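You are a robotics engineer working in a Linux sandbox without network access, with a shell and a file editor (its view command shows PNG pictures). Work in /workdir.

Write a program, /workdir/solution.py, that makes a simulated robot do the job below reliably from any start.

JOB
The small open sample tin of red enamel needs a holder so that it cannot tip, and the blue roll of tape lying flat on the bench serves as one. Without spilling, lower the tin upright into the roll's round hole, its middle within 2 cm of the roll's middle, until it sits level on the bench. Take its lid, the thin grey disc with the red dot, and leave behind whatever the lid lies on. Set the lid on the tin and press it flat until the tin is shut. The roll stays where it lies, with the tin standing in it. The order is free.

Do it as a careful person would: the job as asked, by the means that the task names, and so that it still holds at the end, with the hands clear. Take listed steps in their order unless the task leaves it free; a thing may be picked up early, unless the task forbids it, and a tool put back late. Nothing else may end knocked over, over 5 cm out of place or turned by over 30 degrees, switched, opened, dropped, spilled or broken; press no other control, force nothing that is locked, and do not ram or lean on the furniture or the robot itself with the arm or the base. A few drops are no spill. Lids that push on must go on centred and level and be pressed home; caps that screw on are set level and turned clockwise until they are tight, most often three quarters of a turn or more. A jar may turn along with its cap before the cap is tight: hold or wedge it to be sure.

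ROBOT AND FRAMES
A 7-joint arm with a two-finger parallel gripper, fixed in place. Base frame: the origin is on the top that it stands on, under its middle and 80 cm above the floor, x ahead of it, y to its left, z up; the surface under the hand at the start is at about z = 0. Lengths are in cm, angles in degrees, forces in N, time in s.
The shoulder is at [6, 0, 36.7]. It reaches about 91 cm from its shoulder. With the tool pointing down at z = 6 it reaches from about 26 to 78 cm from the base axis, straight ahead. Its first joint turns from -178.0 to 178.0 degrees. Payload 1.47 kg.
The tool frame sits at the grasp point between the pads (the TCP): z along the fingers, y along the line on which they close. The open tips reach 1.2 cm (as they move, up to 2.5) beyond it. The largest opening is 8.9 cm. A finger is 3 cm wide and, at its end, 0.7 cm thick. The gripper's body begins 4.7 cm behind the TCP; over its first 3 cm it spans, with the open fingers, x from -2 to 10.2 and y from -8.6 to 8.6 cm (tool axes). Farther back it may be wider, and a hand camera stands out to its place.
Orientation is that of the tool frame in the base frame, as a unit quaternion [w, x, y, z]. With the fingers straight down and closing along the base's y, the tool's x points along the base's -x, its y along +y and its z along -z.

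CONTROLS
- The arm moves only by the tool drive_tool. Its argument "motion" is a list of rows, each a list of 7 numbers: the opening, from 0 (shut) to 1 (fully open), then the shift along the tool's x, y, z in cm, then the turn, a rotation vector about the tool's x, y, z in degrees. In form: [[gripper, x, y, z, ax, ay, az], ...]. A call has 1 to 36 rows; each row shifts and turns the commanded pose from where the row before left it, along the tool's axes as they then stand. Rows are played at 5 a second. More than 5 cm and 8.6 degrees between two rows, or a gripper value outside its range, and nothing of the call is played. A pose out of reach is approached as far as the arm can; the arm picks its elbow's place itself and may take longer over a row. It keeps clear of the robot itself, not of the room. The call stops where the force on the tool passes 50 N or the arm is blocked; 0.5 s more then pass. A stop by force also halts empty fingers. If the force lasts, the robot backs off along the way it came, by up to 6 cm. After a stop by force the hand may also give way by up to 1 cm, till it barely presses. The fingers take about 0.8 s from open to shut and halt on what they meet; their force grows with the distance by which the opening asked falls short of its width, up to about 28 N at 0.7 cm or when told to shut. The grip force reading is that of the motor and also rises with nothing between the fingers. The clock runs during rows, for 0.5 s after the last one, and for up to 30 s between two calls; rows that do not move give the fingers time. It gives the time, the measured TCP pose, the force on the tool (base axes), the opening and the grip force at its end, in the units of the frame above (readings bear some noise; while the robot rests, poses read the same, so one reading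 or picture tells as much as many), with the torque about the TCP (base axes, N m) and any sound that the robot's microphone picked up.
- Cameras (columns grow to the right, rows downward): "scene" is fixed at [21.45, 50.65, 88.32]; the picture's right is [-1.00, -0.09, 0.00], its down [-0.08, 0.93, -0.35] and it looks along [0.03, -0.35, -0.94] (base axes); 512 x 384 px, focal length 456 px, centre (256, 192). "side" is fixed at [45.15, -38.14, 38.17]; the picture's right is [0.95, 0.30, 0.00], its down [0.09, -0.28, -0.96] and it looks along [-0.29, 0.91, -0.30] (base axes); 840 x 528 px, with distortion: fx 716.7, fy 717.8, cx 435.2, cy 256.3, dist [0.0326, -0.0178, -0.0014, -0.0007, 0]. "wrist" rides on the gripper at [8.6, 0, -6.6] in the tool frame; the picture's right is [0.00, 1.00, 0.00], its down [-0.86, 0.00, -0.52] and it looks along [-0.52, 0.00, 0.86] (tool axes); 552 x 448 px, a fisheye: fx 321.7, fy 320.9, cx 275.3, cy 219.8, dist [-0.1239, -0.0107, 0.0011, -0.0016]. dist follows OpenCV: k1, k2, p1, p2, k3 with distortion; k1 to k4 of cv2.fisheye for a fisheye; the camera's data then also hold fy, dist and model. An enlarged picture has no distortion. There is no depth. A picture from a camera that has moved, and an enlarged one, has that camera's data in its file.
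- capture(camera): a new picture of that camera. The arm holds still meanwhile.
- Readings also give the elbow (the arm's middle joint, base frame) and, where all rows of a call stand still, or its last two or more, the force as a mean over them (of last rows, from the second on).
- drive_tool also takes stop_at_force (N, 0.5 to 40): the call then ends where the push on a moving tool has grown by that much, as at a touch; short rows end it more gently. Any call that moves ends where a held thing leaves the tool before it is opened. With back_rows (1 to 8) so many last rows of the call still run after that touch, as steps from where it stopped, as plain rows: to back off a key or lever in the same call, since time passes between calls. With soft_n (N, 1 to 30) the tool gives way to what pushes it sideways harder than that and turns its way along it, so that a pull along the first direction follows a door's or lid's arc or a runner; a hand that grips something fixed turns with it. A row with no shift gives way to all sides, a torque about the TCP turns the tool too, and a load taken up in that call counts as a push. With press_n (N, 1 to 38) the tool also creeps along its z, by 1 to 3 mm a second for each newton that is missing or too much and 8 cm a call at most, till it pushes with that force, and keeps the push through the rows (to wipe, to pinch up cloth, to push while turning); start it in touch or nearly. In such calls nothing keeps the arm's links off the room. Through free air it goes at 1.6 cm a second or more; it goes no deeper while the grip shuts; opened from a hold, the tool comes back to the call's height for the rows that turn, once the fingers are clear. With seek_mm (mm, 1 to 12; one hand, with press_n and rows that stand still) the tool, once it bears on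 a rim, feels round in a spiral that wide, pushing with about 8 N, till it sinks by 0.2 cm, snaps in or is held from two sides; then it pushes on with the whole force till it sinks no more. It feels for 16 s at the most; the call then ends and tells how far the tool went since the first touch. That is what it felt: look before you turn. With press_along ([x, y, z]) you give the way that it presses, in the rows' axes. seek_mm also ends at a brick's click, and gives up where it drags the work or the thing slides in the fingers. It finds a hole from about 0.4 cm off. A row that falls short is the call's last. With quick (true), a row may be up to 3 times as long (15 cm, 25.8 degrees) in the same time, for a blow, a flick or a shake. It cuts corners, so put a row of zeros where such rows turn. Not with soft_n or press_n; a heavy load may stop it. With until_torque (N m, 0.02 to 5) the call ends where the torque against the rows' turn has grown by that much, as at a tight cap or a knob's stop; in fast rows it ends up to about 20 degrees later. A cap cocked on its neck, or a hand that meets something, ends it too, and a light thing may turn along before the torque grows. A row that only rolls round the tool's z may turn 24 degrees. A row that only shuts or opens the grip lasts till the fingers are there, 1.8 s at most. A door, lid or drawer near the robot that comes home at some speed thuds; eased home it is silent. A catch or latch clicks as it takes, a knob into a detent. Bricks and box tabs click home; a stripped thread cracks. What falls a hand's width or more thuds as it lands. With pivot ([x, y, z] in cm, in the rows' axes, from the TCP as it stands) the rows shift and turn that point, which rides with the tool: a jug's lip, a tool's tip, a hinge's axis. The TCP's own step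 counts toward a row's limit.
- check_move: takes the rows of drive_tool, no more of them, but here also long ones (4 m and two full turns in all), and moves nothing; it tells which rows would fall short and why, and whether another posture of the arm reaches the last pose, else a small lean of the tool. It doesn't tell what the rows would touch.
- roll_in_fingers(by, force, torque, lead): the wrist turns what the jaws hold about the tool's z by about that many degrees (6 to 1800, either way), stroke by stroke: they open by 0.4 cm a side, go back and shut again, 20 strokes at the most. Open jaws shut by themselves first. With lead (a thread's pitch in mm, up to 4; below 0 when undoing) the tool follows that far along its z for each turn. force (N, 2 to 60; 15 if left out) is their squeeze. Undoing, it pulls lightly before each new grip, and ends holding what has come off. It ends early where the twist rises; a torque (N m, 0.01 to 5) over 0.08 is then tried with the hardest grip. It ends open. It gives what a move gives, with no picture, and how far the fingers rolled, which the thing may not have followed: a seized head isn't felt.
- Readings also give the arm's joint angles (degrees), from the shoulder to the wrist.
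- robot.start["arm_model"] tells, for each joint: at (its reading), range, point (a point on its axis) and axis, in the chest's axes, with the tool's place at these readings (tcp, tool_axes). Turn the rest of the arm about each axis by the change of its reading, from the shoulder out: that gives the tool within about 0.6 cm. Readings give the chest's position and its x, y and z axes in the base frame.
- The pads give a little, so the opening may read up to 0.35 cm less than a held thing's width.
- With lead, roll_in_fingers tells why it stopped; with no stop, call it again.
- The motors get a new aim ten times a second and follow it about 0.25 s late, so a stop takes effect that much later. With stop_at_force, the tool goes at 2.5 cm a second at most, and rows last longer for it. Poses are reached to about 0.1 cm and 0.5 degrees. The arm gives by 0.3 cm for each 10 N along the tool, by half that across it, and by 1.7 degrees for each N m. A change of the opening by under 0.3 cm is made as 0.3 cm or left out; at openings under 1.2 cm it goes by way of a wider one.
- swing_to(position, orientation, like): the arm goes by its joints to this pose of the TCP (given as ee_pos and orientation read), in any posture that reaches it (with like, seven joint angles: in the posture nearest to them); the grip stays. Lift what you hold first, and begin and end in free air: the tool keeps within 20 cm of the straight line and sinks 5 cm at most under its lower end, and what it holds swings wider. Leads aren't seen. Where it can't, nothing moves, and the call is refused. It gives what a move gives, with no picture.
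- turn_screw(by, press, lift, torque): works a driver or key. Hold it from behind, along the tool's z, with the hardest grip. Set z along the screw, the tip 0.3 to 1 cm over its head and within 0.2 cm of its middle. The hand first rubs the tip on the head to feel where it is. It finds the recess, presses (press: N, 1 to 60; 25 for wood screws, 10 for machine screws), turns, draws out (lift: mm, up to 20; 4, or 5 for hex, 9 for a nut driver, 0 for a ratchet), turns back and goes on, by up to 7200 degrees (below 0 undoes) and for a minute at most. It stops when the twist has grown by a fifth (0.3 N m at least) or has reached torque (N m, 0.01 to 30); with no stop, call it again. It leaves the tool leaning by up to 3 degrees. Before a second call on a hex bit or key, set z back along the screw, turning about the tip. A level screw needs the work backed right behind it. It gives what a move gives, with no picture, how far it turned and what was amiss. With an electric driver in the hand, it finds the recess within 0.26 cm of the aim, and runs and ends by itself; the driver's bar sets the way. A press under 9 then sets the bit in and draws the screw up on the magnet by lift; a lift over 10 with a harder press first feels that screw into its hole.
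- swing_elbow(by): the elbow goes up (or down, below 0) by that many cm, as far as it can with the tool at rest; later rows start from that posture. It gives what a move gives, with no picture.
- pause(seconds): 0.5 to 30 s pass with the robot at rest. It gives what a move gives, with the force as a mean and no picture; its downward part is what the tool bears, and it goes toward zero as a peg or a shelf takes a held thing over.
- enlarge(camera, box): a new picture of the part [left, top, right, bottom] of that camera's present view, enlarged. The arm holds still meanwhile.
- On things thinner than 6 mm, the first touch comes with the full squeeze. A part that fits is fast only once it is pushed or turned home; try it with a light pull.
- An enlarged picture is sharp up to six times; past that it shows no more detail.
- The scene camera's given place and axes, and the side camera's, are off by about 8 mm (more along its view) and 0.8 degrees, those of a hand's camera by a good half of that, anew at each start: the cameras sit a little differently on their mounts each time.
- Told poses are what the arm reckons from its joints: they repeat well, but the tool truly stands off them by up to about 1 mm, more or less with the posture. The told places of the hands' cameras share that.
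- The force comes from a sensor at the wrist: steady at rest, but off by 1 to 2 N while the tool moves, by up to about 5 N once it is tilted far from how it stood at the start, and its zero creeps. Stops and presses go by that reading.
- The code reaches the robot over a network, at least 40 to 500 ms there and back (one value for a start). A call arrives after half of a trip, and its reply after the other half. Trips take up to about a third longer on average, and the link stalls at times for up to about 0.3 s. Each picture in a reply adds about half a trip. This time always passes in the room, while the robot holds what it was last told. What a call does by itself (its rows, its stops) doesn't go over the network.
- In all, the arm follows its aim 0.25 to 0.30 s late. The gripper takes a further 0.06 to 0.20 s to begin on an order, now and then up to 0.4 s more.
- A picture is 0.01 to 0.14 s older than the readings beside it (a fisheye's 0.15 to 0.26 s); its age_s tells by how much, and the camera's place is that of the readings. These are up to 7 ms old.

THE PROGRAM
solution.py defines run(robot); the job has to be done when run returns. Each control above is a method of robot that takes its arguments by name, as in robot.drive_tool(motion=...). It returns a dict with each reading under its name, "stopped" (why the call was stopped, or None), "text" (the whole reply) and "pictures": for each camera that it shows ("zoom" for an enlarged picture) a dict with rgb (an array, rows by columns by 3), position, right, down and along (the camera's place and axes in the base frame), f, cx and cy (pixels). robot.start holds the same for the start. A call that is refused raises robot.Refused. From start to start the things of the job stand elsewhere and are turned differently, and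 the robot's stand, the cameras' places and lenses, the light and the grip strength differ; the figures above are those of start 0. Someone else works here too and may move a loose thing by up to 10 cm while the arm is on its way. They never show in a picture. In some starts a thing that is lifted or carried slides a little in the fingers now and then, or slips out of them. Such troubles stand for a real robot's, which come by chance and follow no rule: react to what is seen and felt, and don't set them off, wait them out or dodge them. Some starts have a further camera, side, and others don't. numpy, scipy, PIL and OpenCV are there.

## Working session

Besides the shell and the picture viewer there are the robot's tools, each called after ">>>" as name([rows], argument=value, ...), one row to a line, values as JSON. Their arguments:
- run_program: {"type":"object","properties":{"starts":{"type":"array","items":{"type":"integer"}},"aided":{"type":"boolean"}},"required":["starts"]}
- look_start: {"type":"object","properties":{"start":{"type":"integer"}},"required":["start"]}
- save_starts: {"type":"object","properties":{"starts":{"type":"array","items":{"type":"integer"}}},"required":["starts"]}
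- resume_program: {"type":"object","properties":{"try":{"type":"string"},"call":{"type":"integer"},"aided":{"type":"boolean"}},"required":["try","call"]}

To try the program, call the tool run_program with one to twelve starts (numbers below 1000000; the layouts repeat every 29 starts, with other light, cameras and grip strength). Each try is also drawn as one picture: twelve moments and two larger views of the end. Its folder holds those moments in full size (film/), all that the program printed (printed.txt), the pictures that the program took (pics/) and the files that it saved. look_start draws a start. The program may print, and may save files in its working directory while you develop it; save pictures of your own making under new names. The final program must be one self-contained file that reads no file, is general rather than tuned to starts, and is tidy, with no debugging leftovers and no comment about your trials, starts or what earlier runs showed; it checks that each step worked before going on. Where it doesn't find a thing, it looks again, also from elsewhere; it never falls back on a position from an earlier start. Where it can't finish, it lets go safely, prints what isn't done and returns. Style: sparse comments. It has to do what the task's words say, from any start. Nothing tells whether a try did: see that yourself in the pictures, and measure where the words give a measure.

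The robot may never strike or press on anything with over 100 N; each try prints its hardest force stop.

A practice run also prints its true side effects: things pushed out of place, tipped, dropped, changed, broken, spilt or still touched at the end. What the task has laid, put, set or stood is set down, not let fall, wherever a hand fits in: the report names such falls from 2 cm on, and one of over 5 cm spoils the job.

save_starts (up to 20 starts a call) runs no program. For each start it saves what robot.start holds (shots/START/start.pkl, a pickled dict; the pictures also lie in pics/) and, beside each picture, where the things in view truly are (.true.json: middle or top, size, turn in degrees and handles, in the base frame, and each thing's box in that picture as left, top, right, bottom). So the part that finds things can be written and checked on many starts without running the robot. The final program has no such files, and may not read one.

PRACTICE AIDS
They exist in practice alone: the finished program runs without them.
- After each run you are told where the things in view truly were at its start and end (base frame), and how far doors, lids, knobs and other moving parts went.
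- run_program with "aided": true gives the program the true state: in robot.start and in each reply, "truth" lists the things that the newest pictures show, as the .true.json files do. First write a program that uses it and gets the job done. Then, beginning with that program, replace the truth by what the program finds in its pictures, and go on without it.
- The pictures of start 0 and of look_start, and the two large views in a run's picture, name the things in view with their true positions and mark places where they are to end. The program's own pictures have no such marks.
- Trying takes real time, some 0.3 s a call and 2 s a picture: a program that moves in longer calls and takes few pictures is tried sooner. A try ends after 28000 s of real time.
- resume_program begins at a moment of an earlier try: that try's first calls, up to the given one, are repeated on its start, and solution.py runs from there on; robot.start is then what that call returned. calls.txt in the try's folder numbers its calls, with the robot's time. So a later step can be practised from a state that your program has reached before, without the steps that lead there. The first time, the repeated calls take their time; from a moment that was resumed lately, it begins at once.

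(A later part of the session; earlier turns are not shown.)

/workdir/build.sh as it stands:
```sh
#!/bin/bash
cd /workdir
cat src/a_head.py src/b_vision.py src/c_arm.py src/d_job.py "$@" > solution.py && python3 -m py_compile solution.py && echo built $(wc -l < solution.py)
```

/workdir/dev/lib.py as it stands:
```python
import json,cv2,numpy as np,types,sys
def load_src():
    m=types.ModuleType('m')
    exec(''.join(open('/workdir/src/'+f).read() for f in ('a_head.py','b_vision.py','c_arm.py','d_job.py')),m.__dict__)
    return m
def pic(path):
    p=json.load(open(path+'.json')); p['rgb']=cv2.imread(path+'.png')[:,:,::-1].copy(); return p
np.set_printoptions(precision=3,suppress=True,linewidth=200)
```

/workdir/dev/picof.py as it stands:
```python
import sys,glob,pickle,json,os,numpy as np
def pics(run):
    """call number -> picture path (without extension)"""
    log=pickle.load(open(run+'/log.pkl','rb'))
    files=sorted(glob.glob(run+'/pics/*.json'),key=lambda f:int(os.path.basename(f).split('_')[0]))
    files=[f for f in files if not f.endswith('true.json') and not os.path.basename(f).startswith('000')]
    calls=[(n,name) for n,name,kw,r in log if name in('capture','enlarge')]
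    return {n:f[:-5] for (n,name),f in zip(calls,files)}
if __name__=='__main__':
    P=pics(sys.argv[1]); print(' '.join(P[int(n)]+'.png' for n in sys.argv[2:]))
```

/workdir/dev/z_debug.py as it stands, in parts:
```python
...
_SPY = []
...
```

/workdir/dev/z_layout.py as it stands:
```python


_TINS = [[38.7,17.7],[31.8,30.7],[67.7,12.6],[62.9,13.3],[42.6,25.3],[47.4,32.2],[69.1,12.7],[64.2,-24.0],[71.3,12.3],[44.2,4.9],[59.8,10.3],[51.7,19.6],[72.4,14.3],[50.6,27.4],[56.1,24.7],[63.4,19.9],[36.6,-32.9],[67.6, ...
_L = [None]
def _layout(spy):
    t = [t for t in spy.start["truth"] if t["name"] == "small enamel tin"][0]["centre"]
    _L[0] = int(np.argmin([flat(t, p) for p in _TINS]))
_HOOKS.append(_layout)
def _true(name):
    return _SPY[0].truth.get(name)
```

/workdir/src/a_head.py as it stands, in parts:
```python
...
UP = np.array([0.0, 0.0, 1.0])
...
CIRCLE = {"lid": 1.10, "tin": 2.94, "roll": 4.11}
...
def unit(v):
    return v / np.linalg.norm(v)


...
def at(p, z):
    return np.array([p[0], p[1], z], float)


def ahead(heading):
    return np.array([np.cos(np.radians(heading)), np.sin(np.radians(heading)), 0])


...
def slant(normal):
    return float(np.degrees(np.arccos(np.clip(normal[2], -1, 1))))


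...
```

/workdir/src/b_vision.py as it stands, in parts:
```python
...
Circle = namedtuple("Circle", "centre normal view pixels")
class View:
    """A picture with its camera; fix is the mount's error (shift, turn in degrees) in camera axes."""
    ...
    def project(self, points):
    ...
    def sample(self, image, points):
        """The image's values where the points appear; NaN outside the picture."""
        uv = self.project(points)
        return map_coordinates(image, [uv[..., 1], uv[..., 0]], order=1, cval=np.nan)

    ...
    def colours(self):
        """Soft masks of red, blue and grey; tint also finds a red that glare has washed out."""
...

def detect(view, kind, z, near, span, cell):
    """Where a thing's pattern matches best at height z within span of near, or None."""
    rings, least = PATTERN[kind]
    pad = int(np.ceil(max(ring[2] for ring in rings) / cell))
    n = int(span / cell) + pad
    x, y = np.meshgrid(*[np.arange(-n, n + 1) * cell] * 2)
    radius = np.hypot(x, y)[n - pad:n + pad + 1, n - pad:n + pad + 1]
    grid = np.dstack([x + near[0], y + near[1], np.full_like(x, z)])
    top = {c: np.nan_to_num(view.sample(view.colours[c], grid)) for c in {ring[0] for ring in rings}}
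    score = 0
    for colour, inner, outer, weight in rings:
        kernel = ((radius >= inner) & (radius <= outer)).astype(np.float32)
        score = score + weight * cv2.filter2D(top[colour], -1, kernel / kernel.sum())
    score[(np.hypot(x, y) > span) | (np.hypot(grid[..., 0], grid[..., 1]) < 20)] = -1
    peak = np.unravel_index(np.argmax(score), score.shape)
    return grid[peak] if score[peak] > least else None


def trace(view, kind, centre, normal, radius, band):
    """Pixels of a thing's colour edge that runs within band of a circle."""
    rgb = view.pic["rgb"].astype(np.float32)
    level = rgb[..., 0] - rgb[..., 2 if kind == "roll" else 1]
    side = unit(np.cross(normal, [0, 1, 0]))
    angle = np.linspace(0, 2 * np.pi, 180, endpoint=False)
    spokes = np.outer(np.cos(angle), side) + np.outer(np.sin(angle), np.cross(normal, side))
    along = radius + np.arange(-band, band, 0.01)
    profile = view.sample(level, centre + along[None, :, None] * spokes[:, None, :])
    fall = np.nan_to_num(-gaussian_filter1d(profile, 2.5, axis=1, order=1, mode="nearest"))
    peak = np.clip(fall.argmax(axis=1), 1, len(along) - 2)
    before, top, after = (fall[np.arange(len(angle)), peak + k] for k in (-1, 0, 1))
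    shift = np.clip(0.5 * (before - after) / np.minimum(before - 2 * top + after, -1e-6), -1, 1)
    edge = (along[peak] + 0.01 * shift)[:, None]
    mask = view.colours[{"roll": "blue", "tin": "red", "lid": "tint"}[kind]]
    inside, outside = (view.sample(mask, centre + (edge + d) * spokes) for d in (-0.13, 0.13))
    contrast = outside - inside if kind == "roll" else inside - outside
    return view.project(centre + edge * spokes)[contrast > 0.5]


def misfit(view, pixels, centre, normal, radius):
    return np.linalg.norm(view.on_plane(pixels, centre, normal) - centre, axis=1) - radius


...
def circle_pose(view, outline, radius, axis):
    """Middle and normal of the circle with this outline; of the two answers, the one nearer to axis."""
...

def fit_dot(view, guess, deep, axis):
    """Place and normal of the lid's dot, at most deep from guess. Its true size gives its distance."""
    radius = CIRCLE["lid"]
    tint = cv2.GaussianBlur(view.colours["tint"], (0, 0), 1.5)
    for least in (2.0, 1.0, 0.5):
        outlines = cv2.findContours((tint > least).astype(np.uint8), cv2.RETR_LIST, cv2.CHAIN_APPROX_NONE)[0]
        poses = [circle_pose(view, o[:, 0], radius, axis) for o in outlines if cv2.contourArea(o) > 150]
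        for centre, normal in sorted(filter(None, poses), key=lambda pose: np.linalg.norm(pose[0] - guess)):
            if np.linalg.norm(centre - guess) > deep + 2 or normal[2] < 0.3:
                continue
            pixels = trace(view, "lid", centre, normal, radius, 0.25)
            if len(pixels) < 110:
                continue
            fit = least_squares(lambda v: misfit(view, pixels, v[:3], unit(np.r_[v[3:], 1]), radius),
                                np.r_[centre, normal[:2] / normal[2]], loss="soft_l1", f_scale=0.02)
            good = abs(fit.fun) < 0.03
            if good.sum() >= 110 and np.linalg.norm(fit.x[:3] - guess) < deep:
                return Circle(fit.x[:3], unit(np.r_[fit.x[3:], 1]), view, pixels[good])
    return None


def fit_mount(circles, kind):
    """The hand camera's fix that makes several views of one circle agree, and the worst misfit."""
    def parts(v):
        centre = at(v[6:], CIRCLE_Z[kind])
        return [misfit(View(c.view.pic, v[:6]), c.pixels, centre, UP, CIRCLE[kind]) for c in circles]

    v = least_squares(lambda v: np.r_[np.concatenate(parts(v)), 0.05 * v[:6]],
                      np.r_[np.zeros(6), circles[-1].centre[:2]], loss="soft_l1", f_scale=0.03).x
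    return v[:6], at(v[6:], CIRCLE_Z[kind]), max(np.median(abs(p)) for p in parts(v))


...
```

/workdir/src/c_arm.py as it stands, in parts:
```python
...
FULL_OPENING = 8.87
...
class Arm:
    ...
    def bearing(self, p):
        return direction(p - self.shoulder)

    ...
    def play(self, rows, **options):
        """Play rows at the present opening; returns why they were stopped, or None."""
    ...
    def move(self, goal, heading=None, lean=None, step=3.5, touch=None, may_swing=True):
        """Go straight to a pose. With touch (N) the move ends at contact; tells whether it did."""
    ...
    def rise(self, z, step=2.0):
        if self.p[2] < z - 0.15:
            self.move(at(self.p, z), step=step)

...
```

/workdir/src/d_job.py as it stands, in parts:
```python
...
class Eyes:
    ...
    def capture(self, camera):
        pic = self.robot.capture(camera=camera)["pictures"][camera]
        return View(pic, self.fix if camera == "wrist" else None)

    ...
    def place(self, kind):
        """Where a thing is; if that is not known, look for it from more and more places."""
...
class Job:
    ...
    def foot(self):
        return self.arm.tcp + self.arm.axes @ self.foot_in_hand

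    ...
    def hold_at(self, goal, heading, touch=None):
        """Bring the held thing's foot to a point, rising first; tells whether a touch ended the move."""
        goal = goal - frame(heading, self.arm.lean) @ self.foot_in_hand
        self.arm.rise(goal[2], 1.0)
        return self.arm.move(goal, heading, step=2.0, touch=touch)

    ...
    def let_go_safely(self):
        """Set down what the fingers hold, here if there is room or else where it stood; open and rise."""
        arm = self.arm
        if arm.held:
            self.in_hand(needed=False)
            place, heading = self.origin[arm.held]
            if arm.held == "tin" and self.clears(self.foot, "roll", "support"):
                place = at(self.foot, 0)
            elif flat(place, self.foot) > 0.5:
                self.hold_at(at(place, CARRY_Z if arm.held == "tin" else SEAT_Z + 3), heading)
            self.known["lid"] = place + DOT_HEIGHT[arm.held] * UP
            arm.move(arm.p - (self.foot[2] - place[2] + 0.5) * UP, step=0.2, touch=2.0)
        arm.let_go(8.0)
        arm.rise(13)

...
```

View /workdir/dev/m.png

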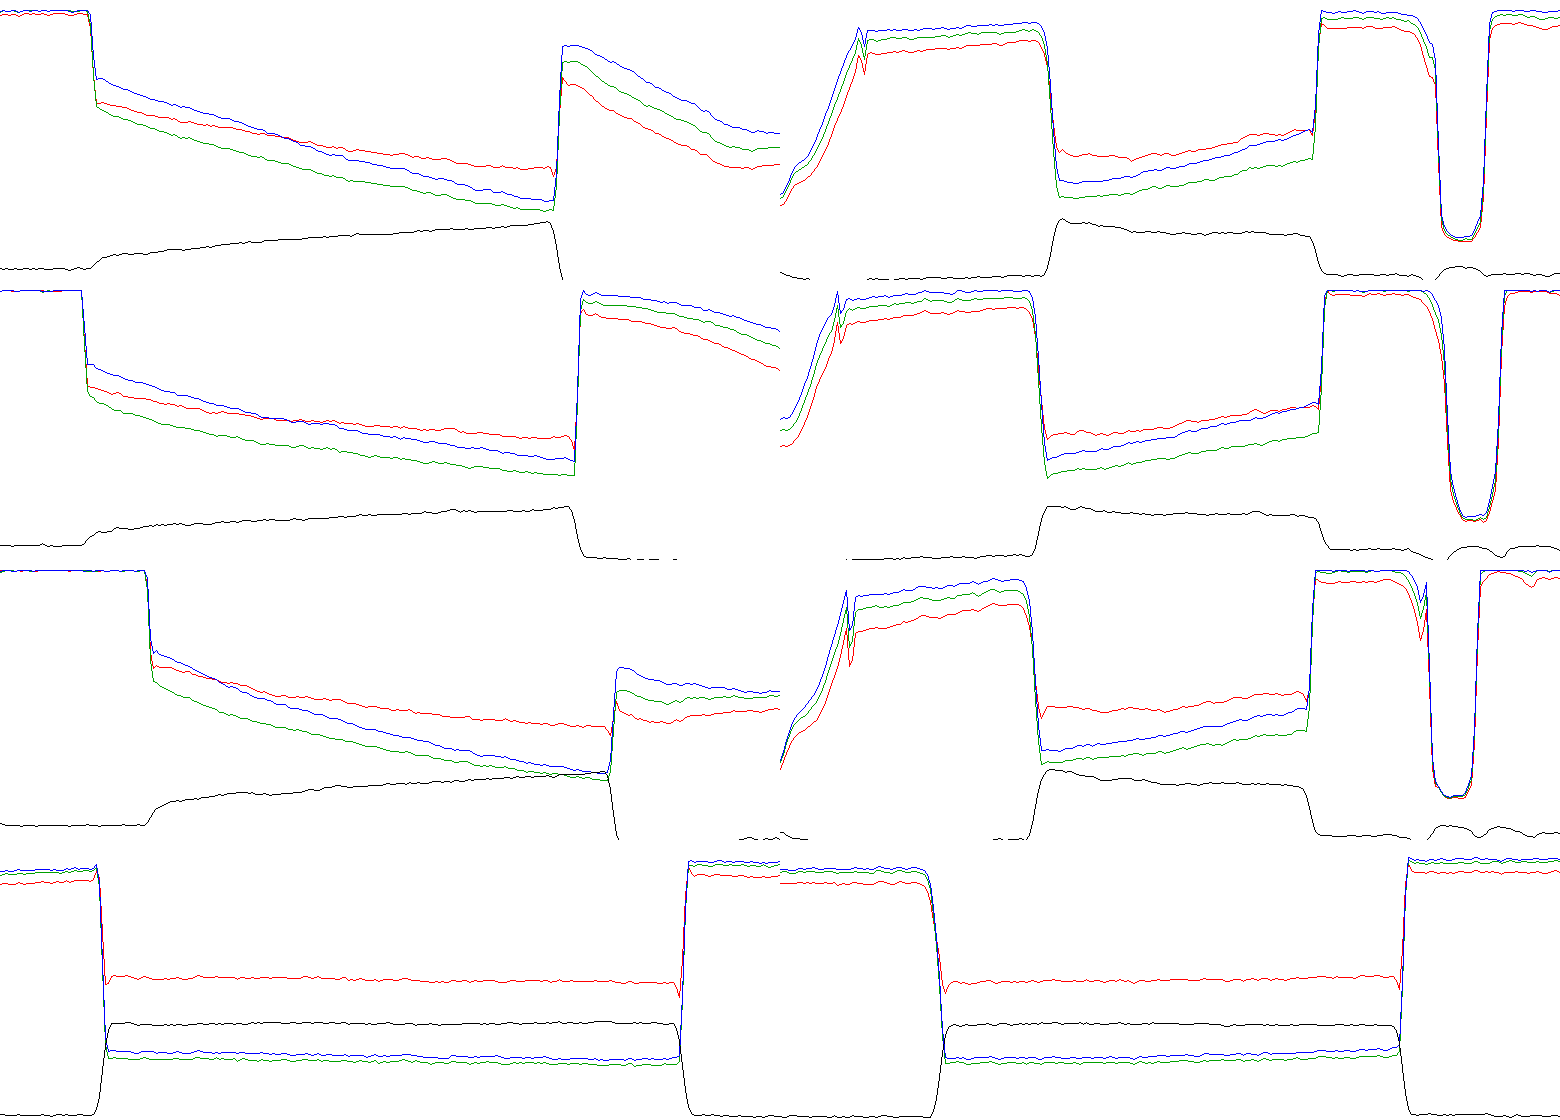

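```bash
cd /workdir && cp -r src old/src_v4 && python3 - <<'EOF'
def sub(path, old, new):
    s = open(path).read()
    assert s.count(old) == 1, (path, old, s.count(old))
    open(path, 'w').write(s.replace(old, new))
sub('src/b_vision.py', '''    rgb = view.pic["rgb"].astype(np.float32)
    level = rgb[..., 0] - rgb[..., 2 if kind == "roll" else 1]
''', '''    blend, colour, least = EDGE[kind]
    level = view.pic["rgb"] @ np.array(blend, np.float32)
''')
sub('src/b_vision.py', '''    mask = view.colours[{"roll": "blue", "tin": "red", "lid": "tint"}[kind]]
    inside, outside = (view.sample(mask, centre + (edge + d) * spokes) for d in (-0.13, 0.13))
    contrast = outside - inside if kind == "roll" else inside - outside
    return view.project(centre + edge * spokes)[contrast > 0.5]
''', '''    mask = view.colours[colour] if colour else level
    inside, outside = (view.sample(mask, centre + (edge + d) * spokes) for d in (-0.13, 0.13))
    return view.project(centre + edge * spokes)[(inside - outside) / least > 1]
''')
sub('src/b_vision.py', '''def detect(''', '''# The blend of R, G and B that falls outward at a circle's edge, a mask to check it by, and its least fall.
EDGE = {"roll": ((1, 0, -1), "blue", -0.5), "tin": ((1, -1, 0), "red", 0.5), "lid": ((1, -2, 0), None, 15)}


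def detect(''')
sub('src/b_vision.py', '''

# The blend of R''', '''
# The blend of R''')
s = open('src/b_vision.py').read()
a, b = s.index('def fit_dot'), s.index('def fit_mount')
s = s[:a] + '''def refine_dot(view, centre, normal):
    """The dot's circle from a rough pose, or None unless most of its edge agrees."""
    radius = CIRCLE["lid"]
    for band in (0.5, 0.25, 0.15):
        pixels = trace(view, "lid", centre, normal, radius, band)
        if len(pixels) < 110:
            return None
        fit = least_squares(lambda v: misfit(view, pixels, v[:3], unit(np.r_[v[3:], 1]), radius),
                            np.r_[centre, normal[:2] / normal[2]], loss="soft_l1", f_scale=0.02, max_nfev=40)
        centre, normal, good = fit.x[:3], unit(np.r_[fit.x[3:], 1]), abs(fit.fun) < 0.03
    return Circle(centre, normal, view, pixels[good]) if good.sum() >= 150 else None


def fit_dot(view, guess, deep, axis):
    """Place and normal of the lid's dot, at most deep from guess. Its true size gives its distance."""
    tint = cv2.GaussianBlur(view.colours["tint"], (0, 0), 1.5)
    rough = []
    for least in (2.0, 1.0, 0.4):
        outlines = cv2.findContours((tint > least).astype(np.uint8), cv2.RETR_LIST, cv2.CHAIN_APPROX_NONE)[0]
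        poses = [circle_pose(view, o[:, 0], CIRCLE["lid"], axis) for o in outlines if cv2.contourArea(o) > 150]
        rough += sorted(filter(None, poses), key=lambda pose: np.linalg.norm(pose[0] - guess))
    for centre, normal in rough + [(guess, axis)]:
        if np.linalg.norm(centre - guess) < deep + 2 and normal[2] > 0.3:
            dot = refine_dot(view, centre, normal)
            if dot and np.linalg.norm(dot.centre - guess) < deep:
                return dot
    return None


''' + s[b:]
open('src/b_vision.py', 'w').write(s)
sub('src/d_job.py', 'self.foot[2] - place[2] + 0.5) * UP', 'self.foot[2] - place[2] + 1.2) * UP')
EOF
cat > dev/t_dot.py <<'EOF'
import sys,re,glob,types,time,pickle; sys.path.insert(0,'dev')
from lib import *
from picof import pics
from multiprocessing import Pool
new=load_src()
old=types.ModuleType('o'); exec(''.join(open('old/src_v4/'+f).read() for f in ('a_head.py','b_vision.py')),old.__dict__)
def nums(s): return np.array(list(map(float,re.findall(r'-?\d+\.\d*(?:e-?\d+)?',s))))
def one(run):
    out=[]
    P=pics(run); fix=None; n=None; true={}; tilt=0
    L=open(run+'/trace.txt').read().split('\n')
    for l in L[:420]:
        m=re.match(r'(\d+) (\S+)',l)
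        if m: n,where=int(m[1]),m[2]
        t=re.match(r'\s+TRUE (.*) \((\[.*\]), (.*)\)',l)
        if t:
            true[t[1]]=nums(t[2])
            if t[1]=='lid': tilt=float(t[3]) if t[3]!='None' else 0
        if '>> fit_mount' in l: fix=nums(l)[:6]
        if '>> measure lid' in l and 'lid' in true:
            g=true['lid']+[0,0,.12]; p=pic(P[n]); g2=g+np.random.default_rng(n).normal(0,.3,3)
            t0=time.process_time(); a=old.fit_dot(old.View(p,fix),g2,2.5,new.UP); t1=time.process_time(); b=new.fit_dot(new.View(p,fix),g2,2.5,new.UP); t2=time.process_time()
            f=lambda c: c and (c.centre,c.normal,len(c.pixels))
            out.append(dict(run=run,n=n,where=where,g=g,tilt=tilt,a=f(a),b=f(b),cam=new.View(p,fix).place,ta=t1-t0,tb=t2-t1,path=P[n]))
    return out
runs=sorted(glob.glob('runs/01[1-9]_start*')+glob.glob('runs/02*_start*'))
runs=[r for r in runs if glob.glob(r+'/trace.txt')]
with Pool(4) as p: R=sum(p.map(one,runs),[])
pickle.dump(R,open('dev/dots.pkl','wb'))
print(len(R),'time',np.mean([r['ta'] for r in R]),np.mean([r['tb'] for r in R]),max(r['tb'] for r in R))
def err(r,k):
    ray=r['g']-r['cam']; return (r[k][0]-r['g'])@ray/np.linalg.norm(ray)
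for name,sel in (('hand near',lambda r:np.linalg.norm(r['g']-r['cam'])<11),('mid',lambda r:11<=np.linalg.norm(r['g']-r['cam'])<15),('far',lambda r:np.linalg.norm(r['g']-r['cam'])>=15)):
    S=[r for r in R if sel(r) and r['a'] and r['b'] and r['tilt']<3]
    for k in 'ab':
        e=np.array([err(r,k) for r in S]); s=np.array([new.slant(r[k][1]) for r in S])
        print(name,k,len(S),'ray err median %.3f std %.3f max %.2f'%(np.median(e),e.std(),abs(e).max()),'slant med %.2f max %.2f'%(np.median(s),s.max()),'minpix',min(r[k][2] for r in S))
for r in R:
    if bool(r['a'])!=bool(r['b']) or (r['b'] and (abs(err(r,'b'))>.3 or r['b'][2]<172)) or not r['b']:
        print(r['run'],r['n'],r['where'][16:50],r['tilt'],r['a'] and (round(err(r,'a'),2),r['a'][2]),r['b'] and (round(err(r,'b'),2),r['b'][2],round(new.slant(r['b'][1]),1)))
EOF
time python3 dev/t_dot.py
```

```text
1042 time 0.0128593919069098 0.023579834090211145 0.0980177099999997
hand near a 321 ray err median -0.039 std 0.206 max 1.92 slant med 1.03 max 7.06 minpix 124
hand near b 321 ray err median -0.052 std 0.076 max 0.23 slant med 0.97 max 2.61 minpix 180
mid a 337 ray err median -0.038 std 0.058 max 0.22 slant med 0.68 max 2.12 minpix 180
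mid b 337 ray err median -0.042 std 0.058 max 0.23 slant med 0.84 max 2.12 minpix 180
far a 185 ray err median -0.105 std 0.050 max 0.23 slant med 0.39 max 1.45 minpix 180
far b 185 ray err median -0.102 std 0.050 max 0.24 slant med 0.44 max 1.64 minpix 180
runs/014_start91 98 study 90.0 None None
runs/014_start91 101 study 90.0 None None
runs/014_start91 104 study 90.0 None None
runs/014_start91 107 study 90.0 None None
runs/014_start91 119 study 90.0 None None
runs/014_start91 122 study 90.0 None None
runs/014_start91 125 study 90.0 None None
runs/014_start91 128 study 90.0 None None
runs/014_start91 131 study 90.0 None None
runs/014_start91 143 study 90.0 None None
runs/014_start91 146 study 90.0 None None
runs/014_start91 149 study 90.0 None None
runs/014_start91 152 study 90.0 None None
runs/014_start91 155 study 90.0 None None
runs/014_start91 158 study 90.0 None None
runs/014_start91 168 study 90.0 None None
runs/014_start91 171 study 90.0 None None
runs/014_start91 174 study 90.0 None None
runs/014_start91 177 study 90.0 None None
runs/014_start91 180 study 90.0 None None
runs/014_start91 183 study 90.0 None None
runs/014_start91 193 study 90.0 None None
runs/014_start91 196 study 90.0 None None
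runs/014_start91 199 study 90.0 None None
runs/014_start91 202 study 90.0 None None
runs/014_start91 205 study 90.0 None None
runs/014_start91 217 study 90.0 None None
runs/014_start91 220 study 90.0 None None
runs/014_start91 223 study 90.0 None None
runs/014_start91 226 study 90.0 None None
runs/014_start91 229 study 90.0 None None
runs/014_start91 232 study 90.0 None None
runs/014_start91 242 study 90.0 None None
runs/014_start91 245 study 90.0 None None
runs/014_start91 248 study 90.0 None None
runs/014_start91 251 study 90.0 None None
runs/014_start91 254 study 90.0 None None
real	0m27.745s
user	0m51.308s
sys	0m1.307s
```

```bash
cd /workdir && cat > dev/t_ring.py <<'EOF'
import sys,re,glob,numpy as np,collections
def nums(s): return np.array(list(map(float,re.findall(r'-?\d+\.\d*(?:e-?\d+)?',s))))
E=collections.defaultdict(list); F=collections.Counter()
for run in sorted(glob.glob('runs/01[1-9]_start*')+glob.glob('runs/02*_start*')):
    try: L=open(run+'/trace.txt').read().split('\n')
    except Exception: continue
    if run.endswith(('014_start91','014_start94')): continue
    true={}; cal=False
    for l in L:
        m=re.match(r'(\d+) (\S+)',l)
        if m: n,where=int(m[1]),m[2]
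        t=re.match(r'\s+TRUE (.*) \((\[.*\]), (.*)\)',l)
        if t: true[t[1]]=nums(t[2])
        if 'fit_mount' in l: cal=True
        m=re.match(r'\s+>> measure (tin|roll) (.*)',l)
        if m and cal:
            name={'tin':'small enamel tin','roll':'masking tape'}[m[1]]
            if name not in true: continue
            if m[2].startswith('None'): F[('none',m[1],run[5:8])]+=1; continue
            c=nums(m[2])[:2]; px=int(re.findall(r'(\d+)\)',m[2])[-1])
            E[(m[1],where.split('<')[2],px>150 if m[1]=='tin' else None)].append((np.hypot(*(c-true[name][:2])),px,run,n))
        m=re.match(r'\s+>> follow (\w+) False',l)
        if m: F[('follow',m[1],run,n,where)]+=1
for k,v in E.items():
    e=np.array([x[0] for x in v]); px=np.array([x[1] for x in v])
    print(k,len(v),'err med %.2f 95%% %.2f'%(np.median(e),np.percentile(e,95)),'px min',px.min(),'med',np.median(px),[(round(a,2),b,c[5:],d) for a,b,c,d in sorted(v)[-4:]])
for k,v in F.items(): print(k,v)
EOF
python3 dev/t_ring.py
```

```text
Traceback (most recent call last):
  File "/workdir/dev/t_ring.py", line 21, in <module>
    E[(m[1],where.split('<')[2],px>150 if m[1]=='tin' else None)].append((np.hypot(*(c-true[name][:2])),px,run,n))
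            ~~~~~~~~~~~~~~~~^^^
IndexError: list index out of range
```

```bash
cd /workdir && sed -i "s/where.split('<')\[2\]/(where.split('<')+['final'])[2]/" dev/t_ring.py && python3 dev/t_ring.py
```

```text
('tin', 'aim_at_tin', True) 41 err med 0.08 95% 0.14 px min 157 med 180.0 [(np.float64(0.14), 176, '014_start89', 31), (np.float64(0.14), 176, '013_start89', 54), (np.float64(0.14), 169, '016_start123', 36), (np.float64(0.15), 180, '011_start29', 32)]
('tin', 'aim_at_tin', False) 64 err med 0.09 95% 0.21 px min 43 med 56.0 [(np.float64(0.21), 135, '016_start140', 35), (np.float64(0.22), 123, '016_start138', 37), (np.float64(0.23), 92, '016_start140', 37), (np.float64(0.26), 93, '016_start138', 39)]
('roll', 'study', None) 131 err med 0.09 95% 0.20 px min 56 med 180.0 [(np.float64(0.2), 78, '013_start96', 500), (np.float64(0.22), 180, '016_start140', 99), (np.float64(0.22), 180, '016_start140', 126), (np.float64(0.25), 180, '016_start140', 67)]
('roll', 'aim_at_roll', None) 58 err med 0.08 95% 0.20 px min 47 med 93.0 [(np.float64(0.19), 92, '016_start125', 99), (np.float64(0.24), 91, '016_start138', 95), (np.float64(0.26), 93, '016_start140', 144), (np.float64(0.82), 55, '016_start116', 102)]
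('roll', 'final', None) 87 err med 0.07 95% 0.15 px min 29 med 77.0 [(np.float64(0.15), 69, '016_start138', 107), (np.float64(0.16), 77, '012_start74', 93), (np.float64(0.23), 78, '016_start140', 158), (np.float64(1.11), 29, '013_start97', 93)]
('follow', 'lid', 'runs/013_start89', 119, 'capture<follow<study') 1
('none', 'roll', '013') 92
('follow', 'roll', 'runs/013_start96', 329, 'capture<follow<study') 1
('follow', 'roll', 'runs/013_start96', 521, 'capture<follow<study') 1
('follow', 'roll', 'runs/013_start96', 713, 'capture<follow<study') 1
('follow', 'tin', 'runs/016_start116', 34, 'capture<follow<aim_at_tin<seat_lid') 1
('none', 'tin', '016') 2
('none', 'roll', '016') 11
```

```bash
cd /workdir && cat runs/013_start89/printed.txt | head; grep -n "snap\|heard" runs/013_start89/trace.txt | cut -c1-220; grep -n "TRUE small enamel tin\|TRUE lid" runs/013_start89/trace.txt | tail -32; grep "press_lid" runs/013_start89/trace.txt | cut -c1-120; python3 - <<'EOF'
import pickle
for run in ('runs/013_start89','runs/014_start91','runs/016_start117'):
    log=pickle.load(open(run+'/log.pkl','rb'))
    last={}
    for n,name,kw,r in log:
        for t in r.get('truth',[]):
            if t['name'] in('lid','small enamel tin'): last[t['name']]=t
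    print(run,last)
EOF
```

```text
   # 29 move<hold_at<aim_at_tin<seat_lid 58.8 stopped in row 12: the held thing left the tool; the commanded pose is {'heard': 'thud'}
Beginning the step again: the lid slipped out of the fingers.
INJECT drop at 7.0
   lies ([43.9, 22.3, 5.9], 7) roll ([37.2, 24.7, 1.3], 0)
Beginning the step again: the tin slipped out of the fingers.
Giving up: the lid was not found.
Not done: the tin was not seen standing in the roll.
45:29 move<hold_at<aim_at_tin<seat_lid 58.8 [37.18, 34.43, 12.31] F [0.2, 0.1, 0.1] w 6.66 0.1 stopped in row 12: the held thing left the tool; t {'heard': 'thud'} | [-0.01, 0.02, 0.01] [32.9, 20.2, 14.4, 129.9, -9.2, 30
121:76 shove<press_lid 140.9 [67.85, 12.53, 9.91] F [-5.3, -1.2, 22.4] w 0.0 22.0  {'heard': 'snap'} | [-0.07, 0.32, 0.0] [10.8, 47.7, 0.8, 86.1, -0.7, 45.8, 0.6]
80:      TRUE lid ([62.2, 11.1, 10.8], 0)
85:      TRUE lid ([67.4, 12.6, 9.4], 0)
87:      TRUE lid ([67.4, 12.5, 9.4], 0)
94:      TRUE lid ([67.7, 12.6, 8.4], 0)
96:      TRUE lid ([67.6, 12.6, 8.4], 0)
98:      TRUE small enamel tin ([67.6, 12.6, 3.6], 0)
99:      TRUE lid ([67.6, 12.6, 7.5], 0)
116:      TRUE lid ([67.6, 12.6, 7.4], 0)
118:      TRUE lid ([67.7, 12.6, 7.4], 0)
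122:      TRUE small enamel tin ([67.6, 12.6, 3.5], 0)
123:      TRUE lid ([67.6, 12.6, 7.3], 0)
125:      TRUE small enamel tin ([67.7, 12.6, 3.5], 0)
126:      TRUE lid ([67.7, 12.6, 7.3], 0)
132:      TRUE small enamel tin ([67.7, 12.6, 3.6], 0)
159:      TRUE small enamel tin ([67.6, 12.7, 6.6], 0)
160:      TRUE lid ([67.6, 12.7, 10.4], 0)
165:      TRUE small enamel tin ([67.6, 12.6, 7.1], 0)
166:      TRUE lid ([67.6, 12.6, 10.9], 0)
168:      TRUE small enamel tin ([46.6, 20.9, 7.1], 0)
169:      TRUE lid ([46.6, 20.9, 10.9], 0)
171:      TRUE small enamel tin ([46.6, 21.0, 7.2], 0)
172:      TRUE lid ([46.6, 21.0, 10.9], 0)
176:      TRUE small enamel tin ([43.7, 22.2, 7.1], 0)
177:      TRUE lid ([43.6, 22.2, 10.9], 0)
179:      TRUE small enamel tin ([43.9, 22.3, 5.9], 7)
180:      TRUE lid ([44.4, 22.3, 9.7], 7)
184:      TRUE small enamel tin ([44.1, 22.3, 5.9], 9)
185:      TRUE lid ([44.7, 22.3, 9.6], 9)
187:      TRUE small enamel tin ([44.4, 22.3, 5.7], 15)
188:      TRUE lid ([45.4, 22.3, 9.3], 15)
190:      TRUE small enamel tin ([47.9, 18.9, 3.6], 90)
191:      TRUE lid ([51.4, 17.4, 3.6], 90)
66 move<press_lid 125.7 [67.61, 12.58, 12.51] F [-0.2, 0.2, 0.2] w 8.9 0.0   | [-0.03, -0.04, 0.0] [10.8, 44.7, 0.9, 86.
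67 jaws<press_lid 127.9 [67.61, 12.58, 12.51] F [-0.3, 0.1, 0.3] w 0.0 23.1   | [0.0, -0.05, 0.0] [10.8, 44.7, 0.9, 86.3
68 move<settle<press_lid 129.7 [67.6, 12.59, 10.91] F [0.2, 0.0, 0.4] w 0.0 22.7   | [0.0, 0.03, 0.01] [10.8, 46.4, 0.9,
69 move<settle<press_lid 131.3 [67.65, 12.49, 10.91] F [0.3, 0.0, 0.4] w 0.0 23.0   | [0.02, 0.05, -0.01] [10.8, 46.5, 0
70 move<press_lid 133.7 [67.7, 12.5, 10.06] F [0.1, 0.1, 1.0] w 0.0 21.7 stopped in row 8: the force on the tool changed
71 shove<press_lid 135.1 [67.69, 12.49, 10.05] F [-0.6, 0.2, 4.5] w 0.0 22.4   | [-0.02, 0.06, 0.0] [10.7, 47.4, 0.9, 86
72 shove<press_lid 136.2 [67.75, 12.49, 10.03] F [-2.9, -0.2, 9.1] w 0.0 22.3   | [-0.03, 0.14, 0.01] [10.7, 47.5, 0.9, 
73 shove<press_lid 137.4 [67.84, 12.53, 10.02] F [-3.0, -0.7, 12.7] w 0.0 21.8   | [-0.05, 0.14, 0.0] [10.8, 47.6, 0.8, 
74 shove<press_lid 138.5 [67.88, 12.54, 10.0] F [-5.1, -0.8, 17.4] w 0.0 22.1   | [-0.06, 0.22, -0.01] [10.7, 47.7, 0.9,
75 shove<press_lid 139.8 [67.9, 12.53, 9.98] F [-4.9, -0.4, 19.6] w 0.0 22.0   | [-0.07, 0.21, 0.0] [10.7, 47.6, 0.9, 85
76 shove<press_lid 140.9 [67.85, 12.53, 9.91] F [-5.3, -1.2, 22.4] w 0.0 22.0  {'heard': 'snap'} | [-0.07, 0.32, 0.0] [1
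77 shove<press_lid 142.2 [67.87, 12.54, 9.9] F [-7.0, -1.5, 26.7] w 0.0 21.6   | [-0.09, 0.39, 0.01] [10.8, 47.7, 0.8, 8
78 shove<press_lid 143.4 [67.89, 12.54, 9.9] F [-7.2, -1.1, 29.1] w 0.0 22.4   | [-0.11, 0.43, 0.0] [10.7, 47.7, 0.9, 86
79 shove<press_lid 144.6 [67.89, 12.54, 9.9] F [-6.3, -1.6, 31.2] w 0.0 22.3   | [-0.11, 0.47, 0.01] [10.8, 47.6, 0.8, 8
80 shove<press_lid 145.7 [67.9, 12.54, 9.9] F [-5.5, -1.1, 32.0] w 0.0 21.9   | [-0.12, 0.49, 0.0] [10.8, 47.6, 0.8, 86.
81 shove<press_lid 146.9 [67.9, 12.52, 9.89] F [-6.3, -1.5, 33.6] w 0.0 21.8   | [-0.1, 0.51, 0.01] [10.8, 47.6, 0.8, 86
82 shove<press_lid 148.9 [67.69, 12.49, 10.49] F [0.2, -0.1, 0.5] w 0.0 22.9   | [0.03, 0.02, -0.01] [10.7, 47.0, 0.9, 8
83 move<press_lid 150.5 [67.67, 12.51, 13.52] F [0.1, 0.2, 0.6] w 0.0 22.7   | [-0.02, 0.01, 0.0] [10.7, 43.8, 1.0, 86.1
84 jaws<press_lid 152.9 [67.66, 12.51, 13.49] F [0.2, 0.1, 0.6] w 8.83 0.0   | [-0.01, 0.03, 0.0] [10.7, 43.8, 1.0, 86.1
runs/013_start89 {'small enamel tin': {'name': 'small enamel tin', 'centre': [47.9, 18.9, 3.6], 'size': [7.2, 7.2, 7.1], 'yaw': 67.0, 'tilt': 90, 'foot_top_z': [-1.1, 8.3]}, 'lid': {'name': 'lid', 'centre': [51.4, 17.4, 3.6], 'size': [7.1, 7.1, 0.4], 'yaw': 67.0, 'tilt': 90, 'foot_top_z': [-1.3, 8.6]}}
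runs/014_start91 {'small enamel tin': {'name': 'small enamel tin', 'centre': [35.6, 26.6, 3.6], 'size': [7.2, 7.2, 7.1], 'yaw': -122.0, 'tilt': 90, 'foot_top_z': [-1.1, 8.3]}, 'lid': {'name': 'lid', 'centre': [38.8, 24.6, 3.6], 'size': [7.1, 7.1, 0.4], 'yaw': 58.0, 'tilt': 90, 'foot_top_z': [-1.4, 8.6]}}
runs/016_start117 {'small enamel tin': {'name': 'small enamel tin', 'centre': [50.8, 34.0, 3.6], 'size': [7.2, 7.2, 7.1], 'yaw': 35.0, 'tilt': 0, 'foot_top_z': [0.0, 7.1]}, 'lid': {'name': 'lid', 'centre': [50.8, 34.0, 7.3], 'size': [7.1, 7.1, 0.4], 'yaw': 117.0, 'tilt': 0, 'foot_top_z': [7.2, 7.5]}}
```

```bash
cd /workdir && cat > dev/inj_tip.py <<'EOF'


_take = Job.take_tin
_tipped = []
def _take_and_tip(self, first):
    _take(self, first)
    if _tipped:
        return
    _tipped.append(1)
    arm, spy = self.arm, _SPY[0]
    p, h, l = arm.p, arm.heading, arm.lean
    arm.rise(28)
    b = arm.bearing(p)
    arm.move(at(arm.shoulder + 58 * ahead(b), 34), b, l)
    arm.move(arm.p, lean=110, may_swing=False)
    spy.pause(seconds=6)
    spy.capture(camera="wrist")
    print("TIP", _true("small enamel tin"), _true("lid"))
    arm.move(arm.p, lean=l, may_swing=False)
    arm.move(at(p, 28), h, l)
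    arm.move(p + 1 * UP)
Job.take_tin = _take_and_tip
EOF
./build.sh dev/z_debug.py dev/z_layout.py dev/inj_tip.py
```

```text
built 1036
```

>>> run_program(starts=[89,118,116,126,127,129], aided=true)

```text
start 89: the program ran to its end; ended at 220 s after 115 calls; force stops 0; side effects: none; picture: runs/017_start89/film.png
truly, at the start (base frame, cm): small enamel tin middle [67.7, 12.6, 3.6], turned 42.0 degrees; paint bench middle [28.3, -14.1, -40.0], turned 135.0 degrees; masking tape middle [37.2, 24.7, 1.3], turned 135.0 degrees; lid middle [22.6, 48.1, 6.4], turned 135.0 degrees; dial middle [22.6, 48.1, 4.8], turned to 0.0 degrees (shut 0.0, open 355.0); kitchen timer middle [22.6, 48.1, 1.7], turned 135.0 degrees
truly, at the end (base frame, cm): small enamel tin middle [37.2, 24.7, 3.6], turned 42.0 degrees; paint bench middle [28.3, -14.1, -40.0], turned 135.0 degrees; lid middle [37.2, 24.7, 7.3], turned 68.0 degrees; masking tape middle [37.2, 24.7, 1.3], turned 135.0 degrees; dial middle [22.6, 48.1, 4.8], turned to 0.0 degrees (shut 0.0, open 355.0); kitchen timer middle [22.6, 48.1, 1.7], turned 135.0 degrees; spray cup middle [34.5, -12.3, 6.0], turned 135.0 degrees
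truly, parts that move: dial turns from 0 (shut) to 355 (open) degrees: 0 at the start, 0 to 0 on the way, 0 at the end
   # 78 move<rise 142.4 stopped in row 4: the held thing left the tool; the commanded pose is  {}
Beginning the step again: the tin slipped out of the fingers.
Done: the tin is shut and stands in the roll.

start 118: the program ran to its end; ended at 233 s after 127 calls; force stops 0; side effects: none; picture: runs/017_start118/film.png
truly, at the start (base frame, cm): small enamel tin middle [67.7, 12.6, 3.6], turned 42.0 degrees; paint bench middle [28.3, -14.1, -40.0], turned 135.0 degrees; spray cup middle [34.5, -12.3, 6.0], turned 135.0 degrees; water bottle cap middle [47.6, -22.2, 0.6], turned 135.0 degrees; paint can key middle [45.0, -35.7, 0.3], turned 174.0 degrees; dust sheet middle [19.4, -23.0, 0.0], its own corners [[91.6, -38.5, 0.0], [3.9, 49.1, 0.0], [-52.7, -7.4, 0.0], [35.0, -95.1, 0.0]], 100% lying open; stir stick middle [38.8, -40.8, 0.2], turned 125.0 degrees; masking tape middle [37.2, 24.7, 1.3], turned 135.0 degrees
truly, at the end (base frame, cm): small enamel tin middle [37.1, 24.6, 3.6], turned -11.0 degrees; paint bench middle [28.3, -14.1, -40.0], turned 135.0 degrees; lid middle [37.1, 24.6, 7.3], turned 22.0 degrees; masking tape middle [37.2, 24.7, 1.3], turned 135.0 degrees; dial middle [22.6, 48.1, 4.8], turned to 0.0 degrees (shut 0.0, open 355.0); kitchen timer middle [22.6, 48.1, 1.7], turned 135.0 degrees; spray cup middle [34.5, -12.3, 6.0], turned 135.0 degrees
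truly, parts that move: dial turns from 0 (shut) to 355 (open) degrees: 0 at the start, 0 to 0 on the way, 0 at the end
TIP ([64.7, 11.9, 34.7], 110) ([61.3, 11.2, 33.4], 110)
   # 83 move 135.5  {'out of reach, approached as far as the arm can': 'row 16 (row 16: joint 6 at its end (1 is at the 
Beginning the step again: a move fell short.
   # 101 move<travel<take_tin 184.9  {'out of reach, approached as far as the arm can': 'row 8 (row 8: the arm is stretched; short by 1.1
Done: the tin is shut and stands in the roll.

start 116: the program ran to its end; ended at 266 s after 124 calls; force stops 0; side effects: none; picture: runs/017_start116/film.png
truly, at the start (base frame, cm): small enamel tin middle [38.7, 17.7, 3.6], turned 118.0 degrees; paint bench middle [28.3, -14.1, -40.0], turned 135.0 degrees; spray cup middle [34.5, -12.3, 6.0], turned 135.0 degrees; water bottle cap middle [47.6, -22.2, 0.6], turned 135.0 degrees; paint can key middle [45.0, -35.7, 0.3], turned 174.0 degrees; dust sheet middle [19.4, -23.0, 0.0], its own corners [[91.6, -38.5, 0.0], [3.9, 49.1, 0.0], [-52.7, -7.4, 0.0], [35.0, -95.1, 0.0]], 100% lying open
truly, at the end (base frame, cm): small enamel tin middle [42.5, 35.7, 3.6], turned 161.0 degrees; paint bench middle [28.3, -14.1, -40.0], turned 135.0 degrees; lid middle [42.5, 35.7, 7.3], turned 136.0 degrees; masking tape middle [42.6, 35.8, 1.3], turned 135.0 degrees; dial middle [22.6, 48.1, 4.8], turned to 0.0 degrees (shut 0.0, open 355.0); kitchen timer middle [22.6, 48.1, 1.7], turned 135.0 degrees
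truly, parts that move: dial turns from 0 (shut) to 355 (open) degrees: 0 at the start, 0 to 0 on the way, 0 at the end
TIP ([58.7, 28.5, 34.8], 110) ([55.6, 26.8, 33.5], 110)
   # 80 move 157.9  {'out of reach, approached as far as the arm can': 'row 16 (row 16: joint 6 at its end (1 is at the 
Beginning the step again: a move fell short.
   # 98 move<travel<take_tin 212.2  {'out of reach, approached as far as the arm can': 'row 6 (row 6: the arm is stretched; short by 0.7
Done: the tin is shut and stands in the roll.

start 126: the program ran to its end; ended at 252 s after 126 calls; force stops 0; side effects: none; picture: runs/017_start126/film.png
truly, at the start (base frame, cm): small enamel tin middle [59.8, 10.3, 3.6], turned 77.0 degrees; paint bench middle [31.8, -17.7, -40.0], turned 135.0 degrees; masking tape middle [41.8, 17.2, 1.3], turned 135.0 degrees; spray cup middle [38.0, -15.9, 6.0], turned 135.0 degrees; water bottle cap middle [51.2, -25.7, 0.6], turned 135.0 degrees
truly, at the end (base frame, cm): small enamel tin middle [41.7, 17.1, 3.6], turned 15.0 degrees; paint bench middle [31.8, -17.7, -40.0], turned 135.0 degrees; lid middle [41.7, 17.1, 7.3], turned 19.0 degrees; masking tape middle [41.8, 17.2, 1.3], turned 135.0 degrees; spray cup middle [38.0, -15.9, 6.0], turned 135.0 degrees; dial middle [26.2, 44.5, 4.8], turned to 0.0 degrees (shut 0.0, open 355.0); kitchen timer middle [26.2, 44.5, 1.7], turned 135.0 degrees
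truly, parts that move: dial turns from 0 (shut) to 355 (open) degrees: 0 at the start, 0 to 0 on the way, 0 at the end
TIP ([64.8, 11.3, 34.7], 110) ([61.3, 10.6, 33.4], 110)
   # 82 move 146.6  {'out of reach, approached as far as the arm can': 'row 16 (row 16: joint 6 at its end (1 is at the 
Beginning the step again: a move fell short.
   # 100 move<travel<take_tin 198.9  {'out of reach, approached as far as the arm can': 'row 9 (row 9: the arm is stretched; short by 0.5
Done: the tin is shut and stands in the roll.

start 127: the program ran to its end; ended at 253 s after 125 calls; force stops 0; side effects: none; picture: runs/017_start127/film.png
truly, at the start (base frame, cm): small enamel tin middle [51.7, 19.6, 3.6], turned 61.0 degrees; paint bench middle [28.3, -14.1, -40.0], turned 135.0 degrees; masking tape middle [38.1, 33.2, 1.3], turned 135.0 degrees; lid middle [22.6, 48.1, 6.4], turned 135.0 degrees; dial middle [22.6, 48.1, 4.8], turned to 0.0 degrees (shut 0.0, open 355.0); kitchen timer middle [22.6, 48.1, 1.7], turned 135.0 degrees
truly, at the end (base frame, cm): small enamel tin middle [38.1, 33.1, 3.6], turned 43.0 degrees; paint bench middle [28.3, -14.1, -40.0], turned 135.0 degrees; lid middle [38.1, 33.1, 7.3], turned 70.0 degrees; masking tape middle [38.1, 33.2, 1.3], turned 135.0 degrees; dial middle [22.6, 48.1, 4.8], turned to 0.0 degrees (shut 0.0, open 355.0); kitchen timer middle [22.6, 48.1, 1.7], turned 135.0 degrees; spray cup middle [34.5, -12.3, 6.0], turned 135.0 degrees
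truly, parts that move: dial turns from 0 (shut) to 355 (open) degrees: 0 at the start, 0 to 0 on the way, 0 at the end
TIP ([61.0, 23.6, 34.6], 110) ([57.7, 22.2, 33.3], 110)
   # 80 move 146.4  {'out of reach, approached as far as the arm can': 'row 16 (row 16: joint 6 at its end (1 is at the 
Beginning the step again: a move fell short.
   # 98 move<travel<take_tin 199.1  {'out of reach, approached as far as the arm can': 'row 6 (row 6: joint 6, 7 at its end (1 is at the
Done: the tin is shut and stands in the roll.

start 129: the program ran to its end; ended at 214 s after 130 calls; force stops 0; side effects: none; picture: runs/017_start129/film.png
truly, at the start (base frame, cm): small enamel tin middle [50.6, 27.4, 3.6], turned 60.0 degrees; paint bench middle [28.3, -14.1, -40.0], turned 135.0 degrees; spray cup middle [34.5, -12.3, 6.0], turned 135.0 degrees; masking tape middle [38.7, 22.1, 1.3], turned 135.0 degrees; water bottle cap middle [47.6, -22.2, 0.6], turned 135.0 degrees
truly, at the end (base frame, cm): small enamel tin middle [39.0, 22.2, 3.6], turned -3.0 degrees; paint bench middle [28.3, -14.1, -40.0], turned 135.0 degrees; lid middle [39.0, 22.2, 7.3], turned 32.0 degrees; masking tape middle [38.8, 22.1, 1.3], turned 135.0 degrees; dial middle [22.6, 48.1, 4.8], turned to 0.0 degrees (shut 0.0, open 355.0); spray cup middle [34.5, -12.3, 6.0], turned 135.0 degrees; kitchen timer middle [22.6, 48.1, 1.7], turned 135.0 degrees
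truly, parts that move: dial turns from 0 (shut) to 355 (open) degrees: 0 at the start, 0 to 0 on the way, 0 at the end
TIP ([59.8, 33.3, 35.2], 107) ([56.7, 31.3, 34.2], 107)
   # 82 move 129.0  {'out of reach, approached as far as the arm can': 'row 16 (row 16: joint 6 at its end (1 is at the 
Beginning the step again: a move fell short.
Done: the tin is shut and stands in the roll.
```

```bash
cd /workdir && cat > dev/inj_lid.py <<'EOF'


# layout -> (thing, distance short of it, foot height)
_LD = {0: ("support", 0.0, 7.2), 1: ("support", 2.5, 10.7), 2: ("roll", 0.5, 10.7), 3: ("roll", 4.0, 10.7), 4: ("tin", 5.0, 10.7),
       5: ("tin", 2.5, 9.3), 6: ("tin", 0.8, 9.3), 7: ("tin", 5.0, 10.7), 8: ("roll", 7.5, 10.7), 10: ("tin", 0.3, 8.3), 11: ("tin", 8.0, 10.7), 22: ("support", 6.0, 10.7)}
_aim = Job.aim_at_tin
_done = []
def _aim_drop(self):
    if not _done:
        _done.append(1)
        kind, d, z = _LD[_L[0]]
        p, sup, tin = self.known[kind], self.known["support"], self.known["tin"]
        if kind == "tin":
            t = _true("small enamel tin")[0]; p = np.array(t)
        way = unit(at(tin - sup, 0))
        self.hold_at(at(p + (d if kind == "support" else -d) * way, z), self.arm.heading if kind == "support" else self.arm.bearing(p))
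        spy = _SPY[0]
        spy.drive_tool(motion=[[7.35 / FULL_OPENING] + [0] * 6] * 6)
        spy.capture(camera="wrist"); spy.capture(camera="scene")
        print("INJECT lid loose at", kind, d, z, "lies", _true("lid"), "tin", _true("small enamel tin"), "roll", _true("masking tape"))
        self.arm.play([np.zeros(6)] * 4)
    return _aim(self)
Job.aim_at_tin = _aim_drop
EOF
./build.sh dev/z_debug.py dev/z_layout.py dev/inj_lid.py
```

```text
built 1037
```

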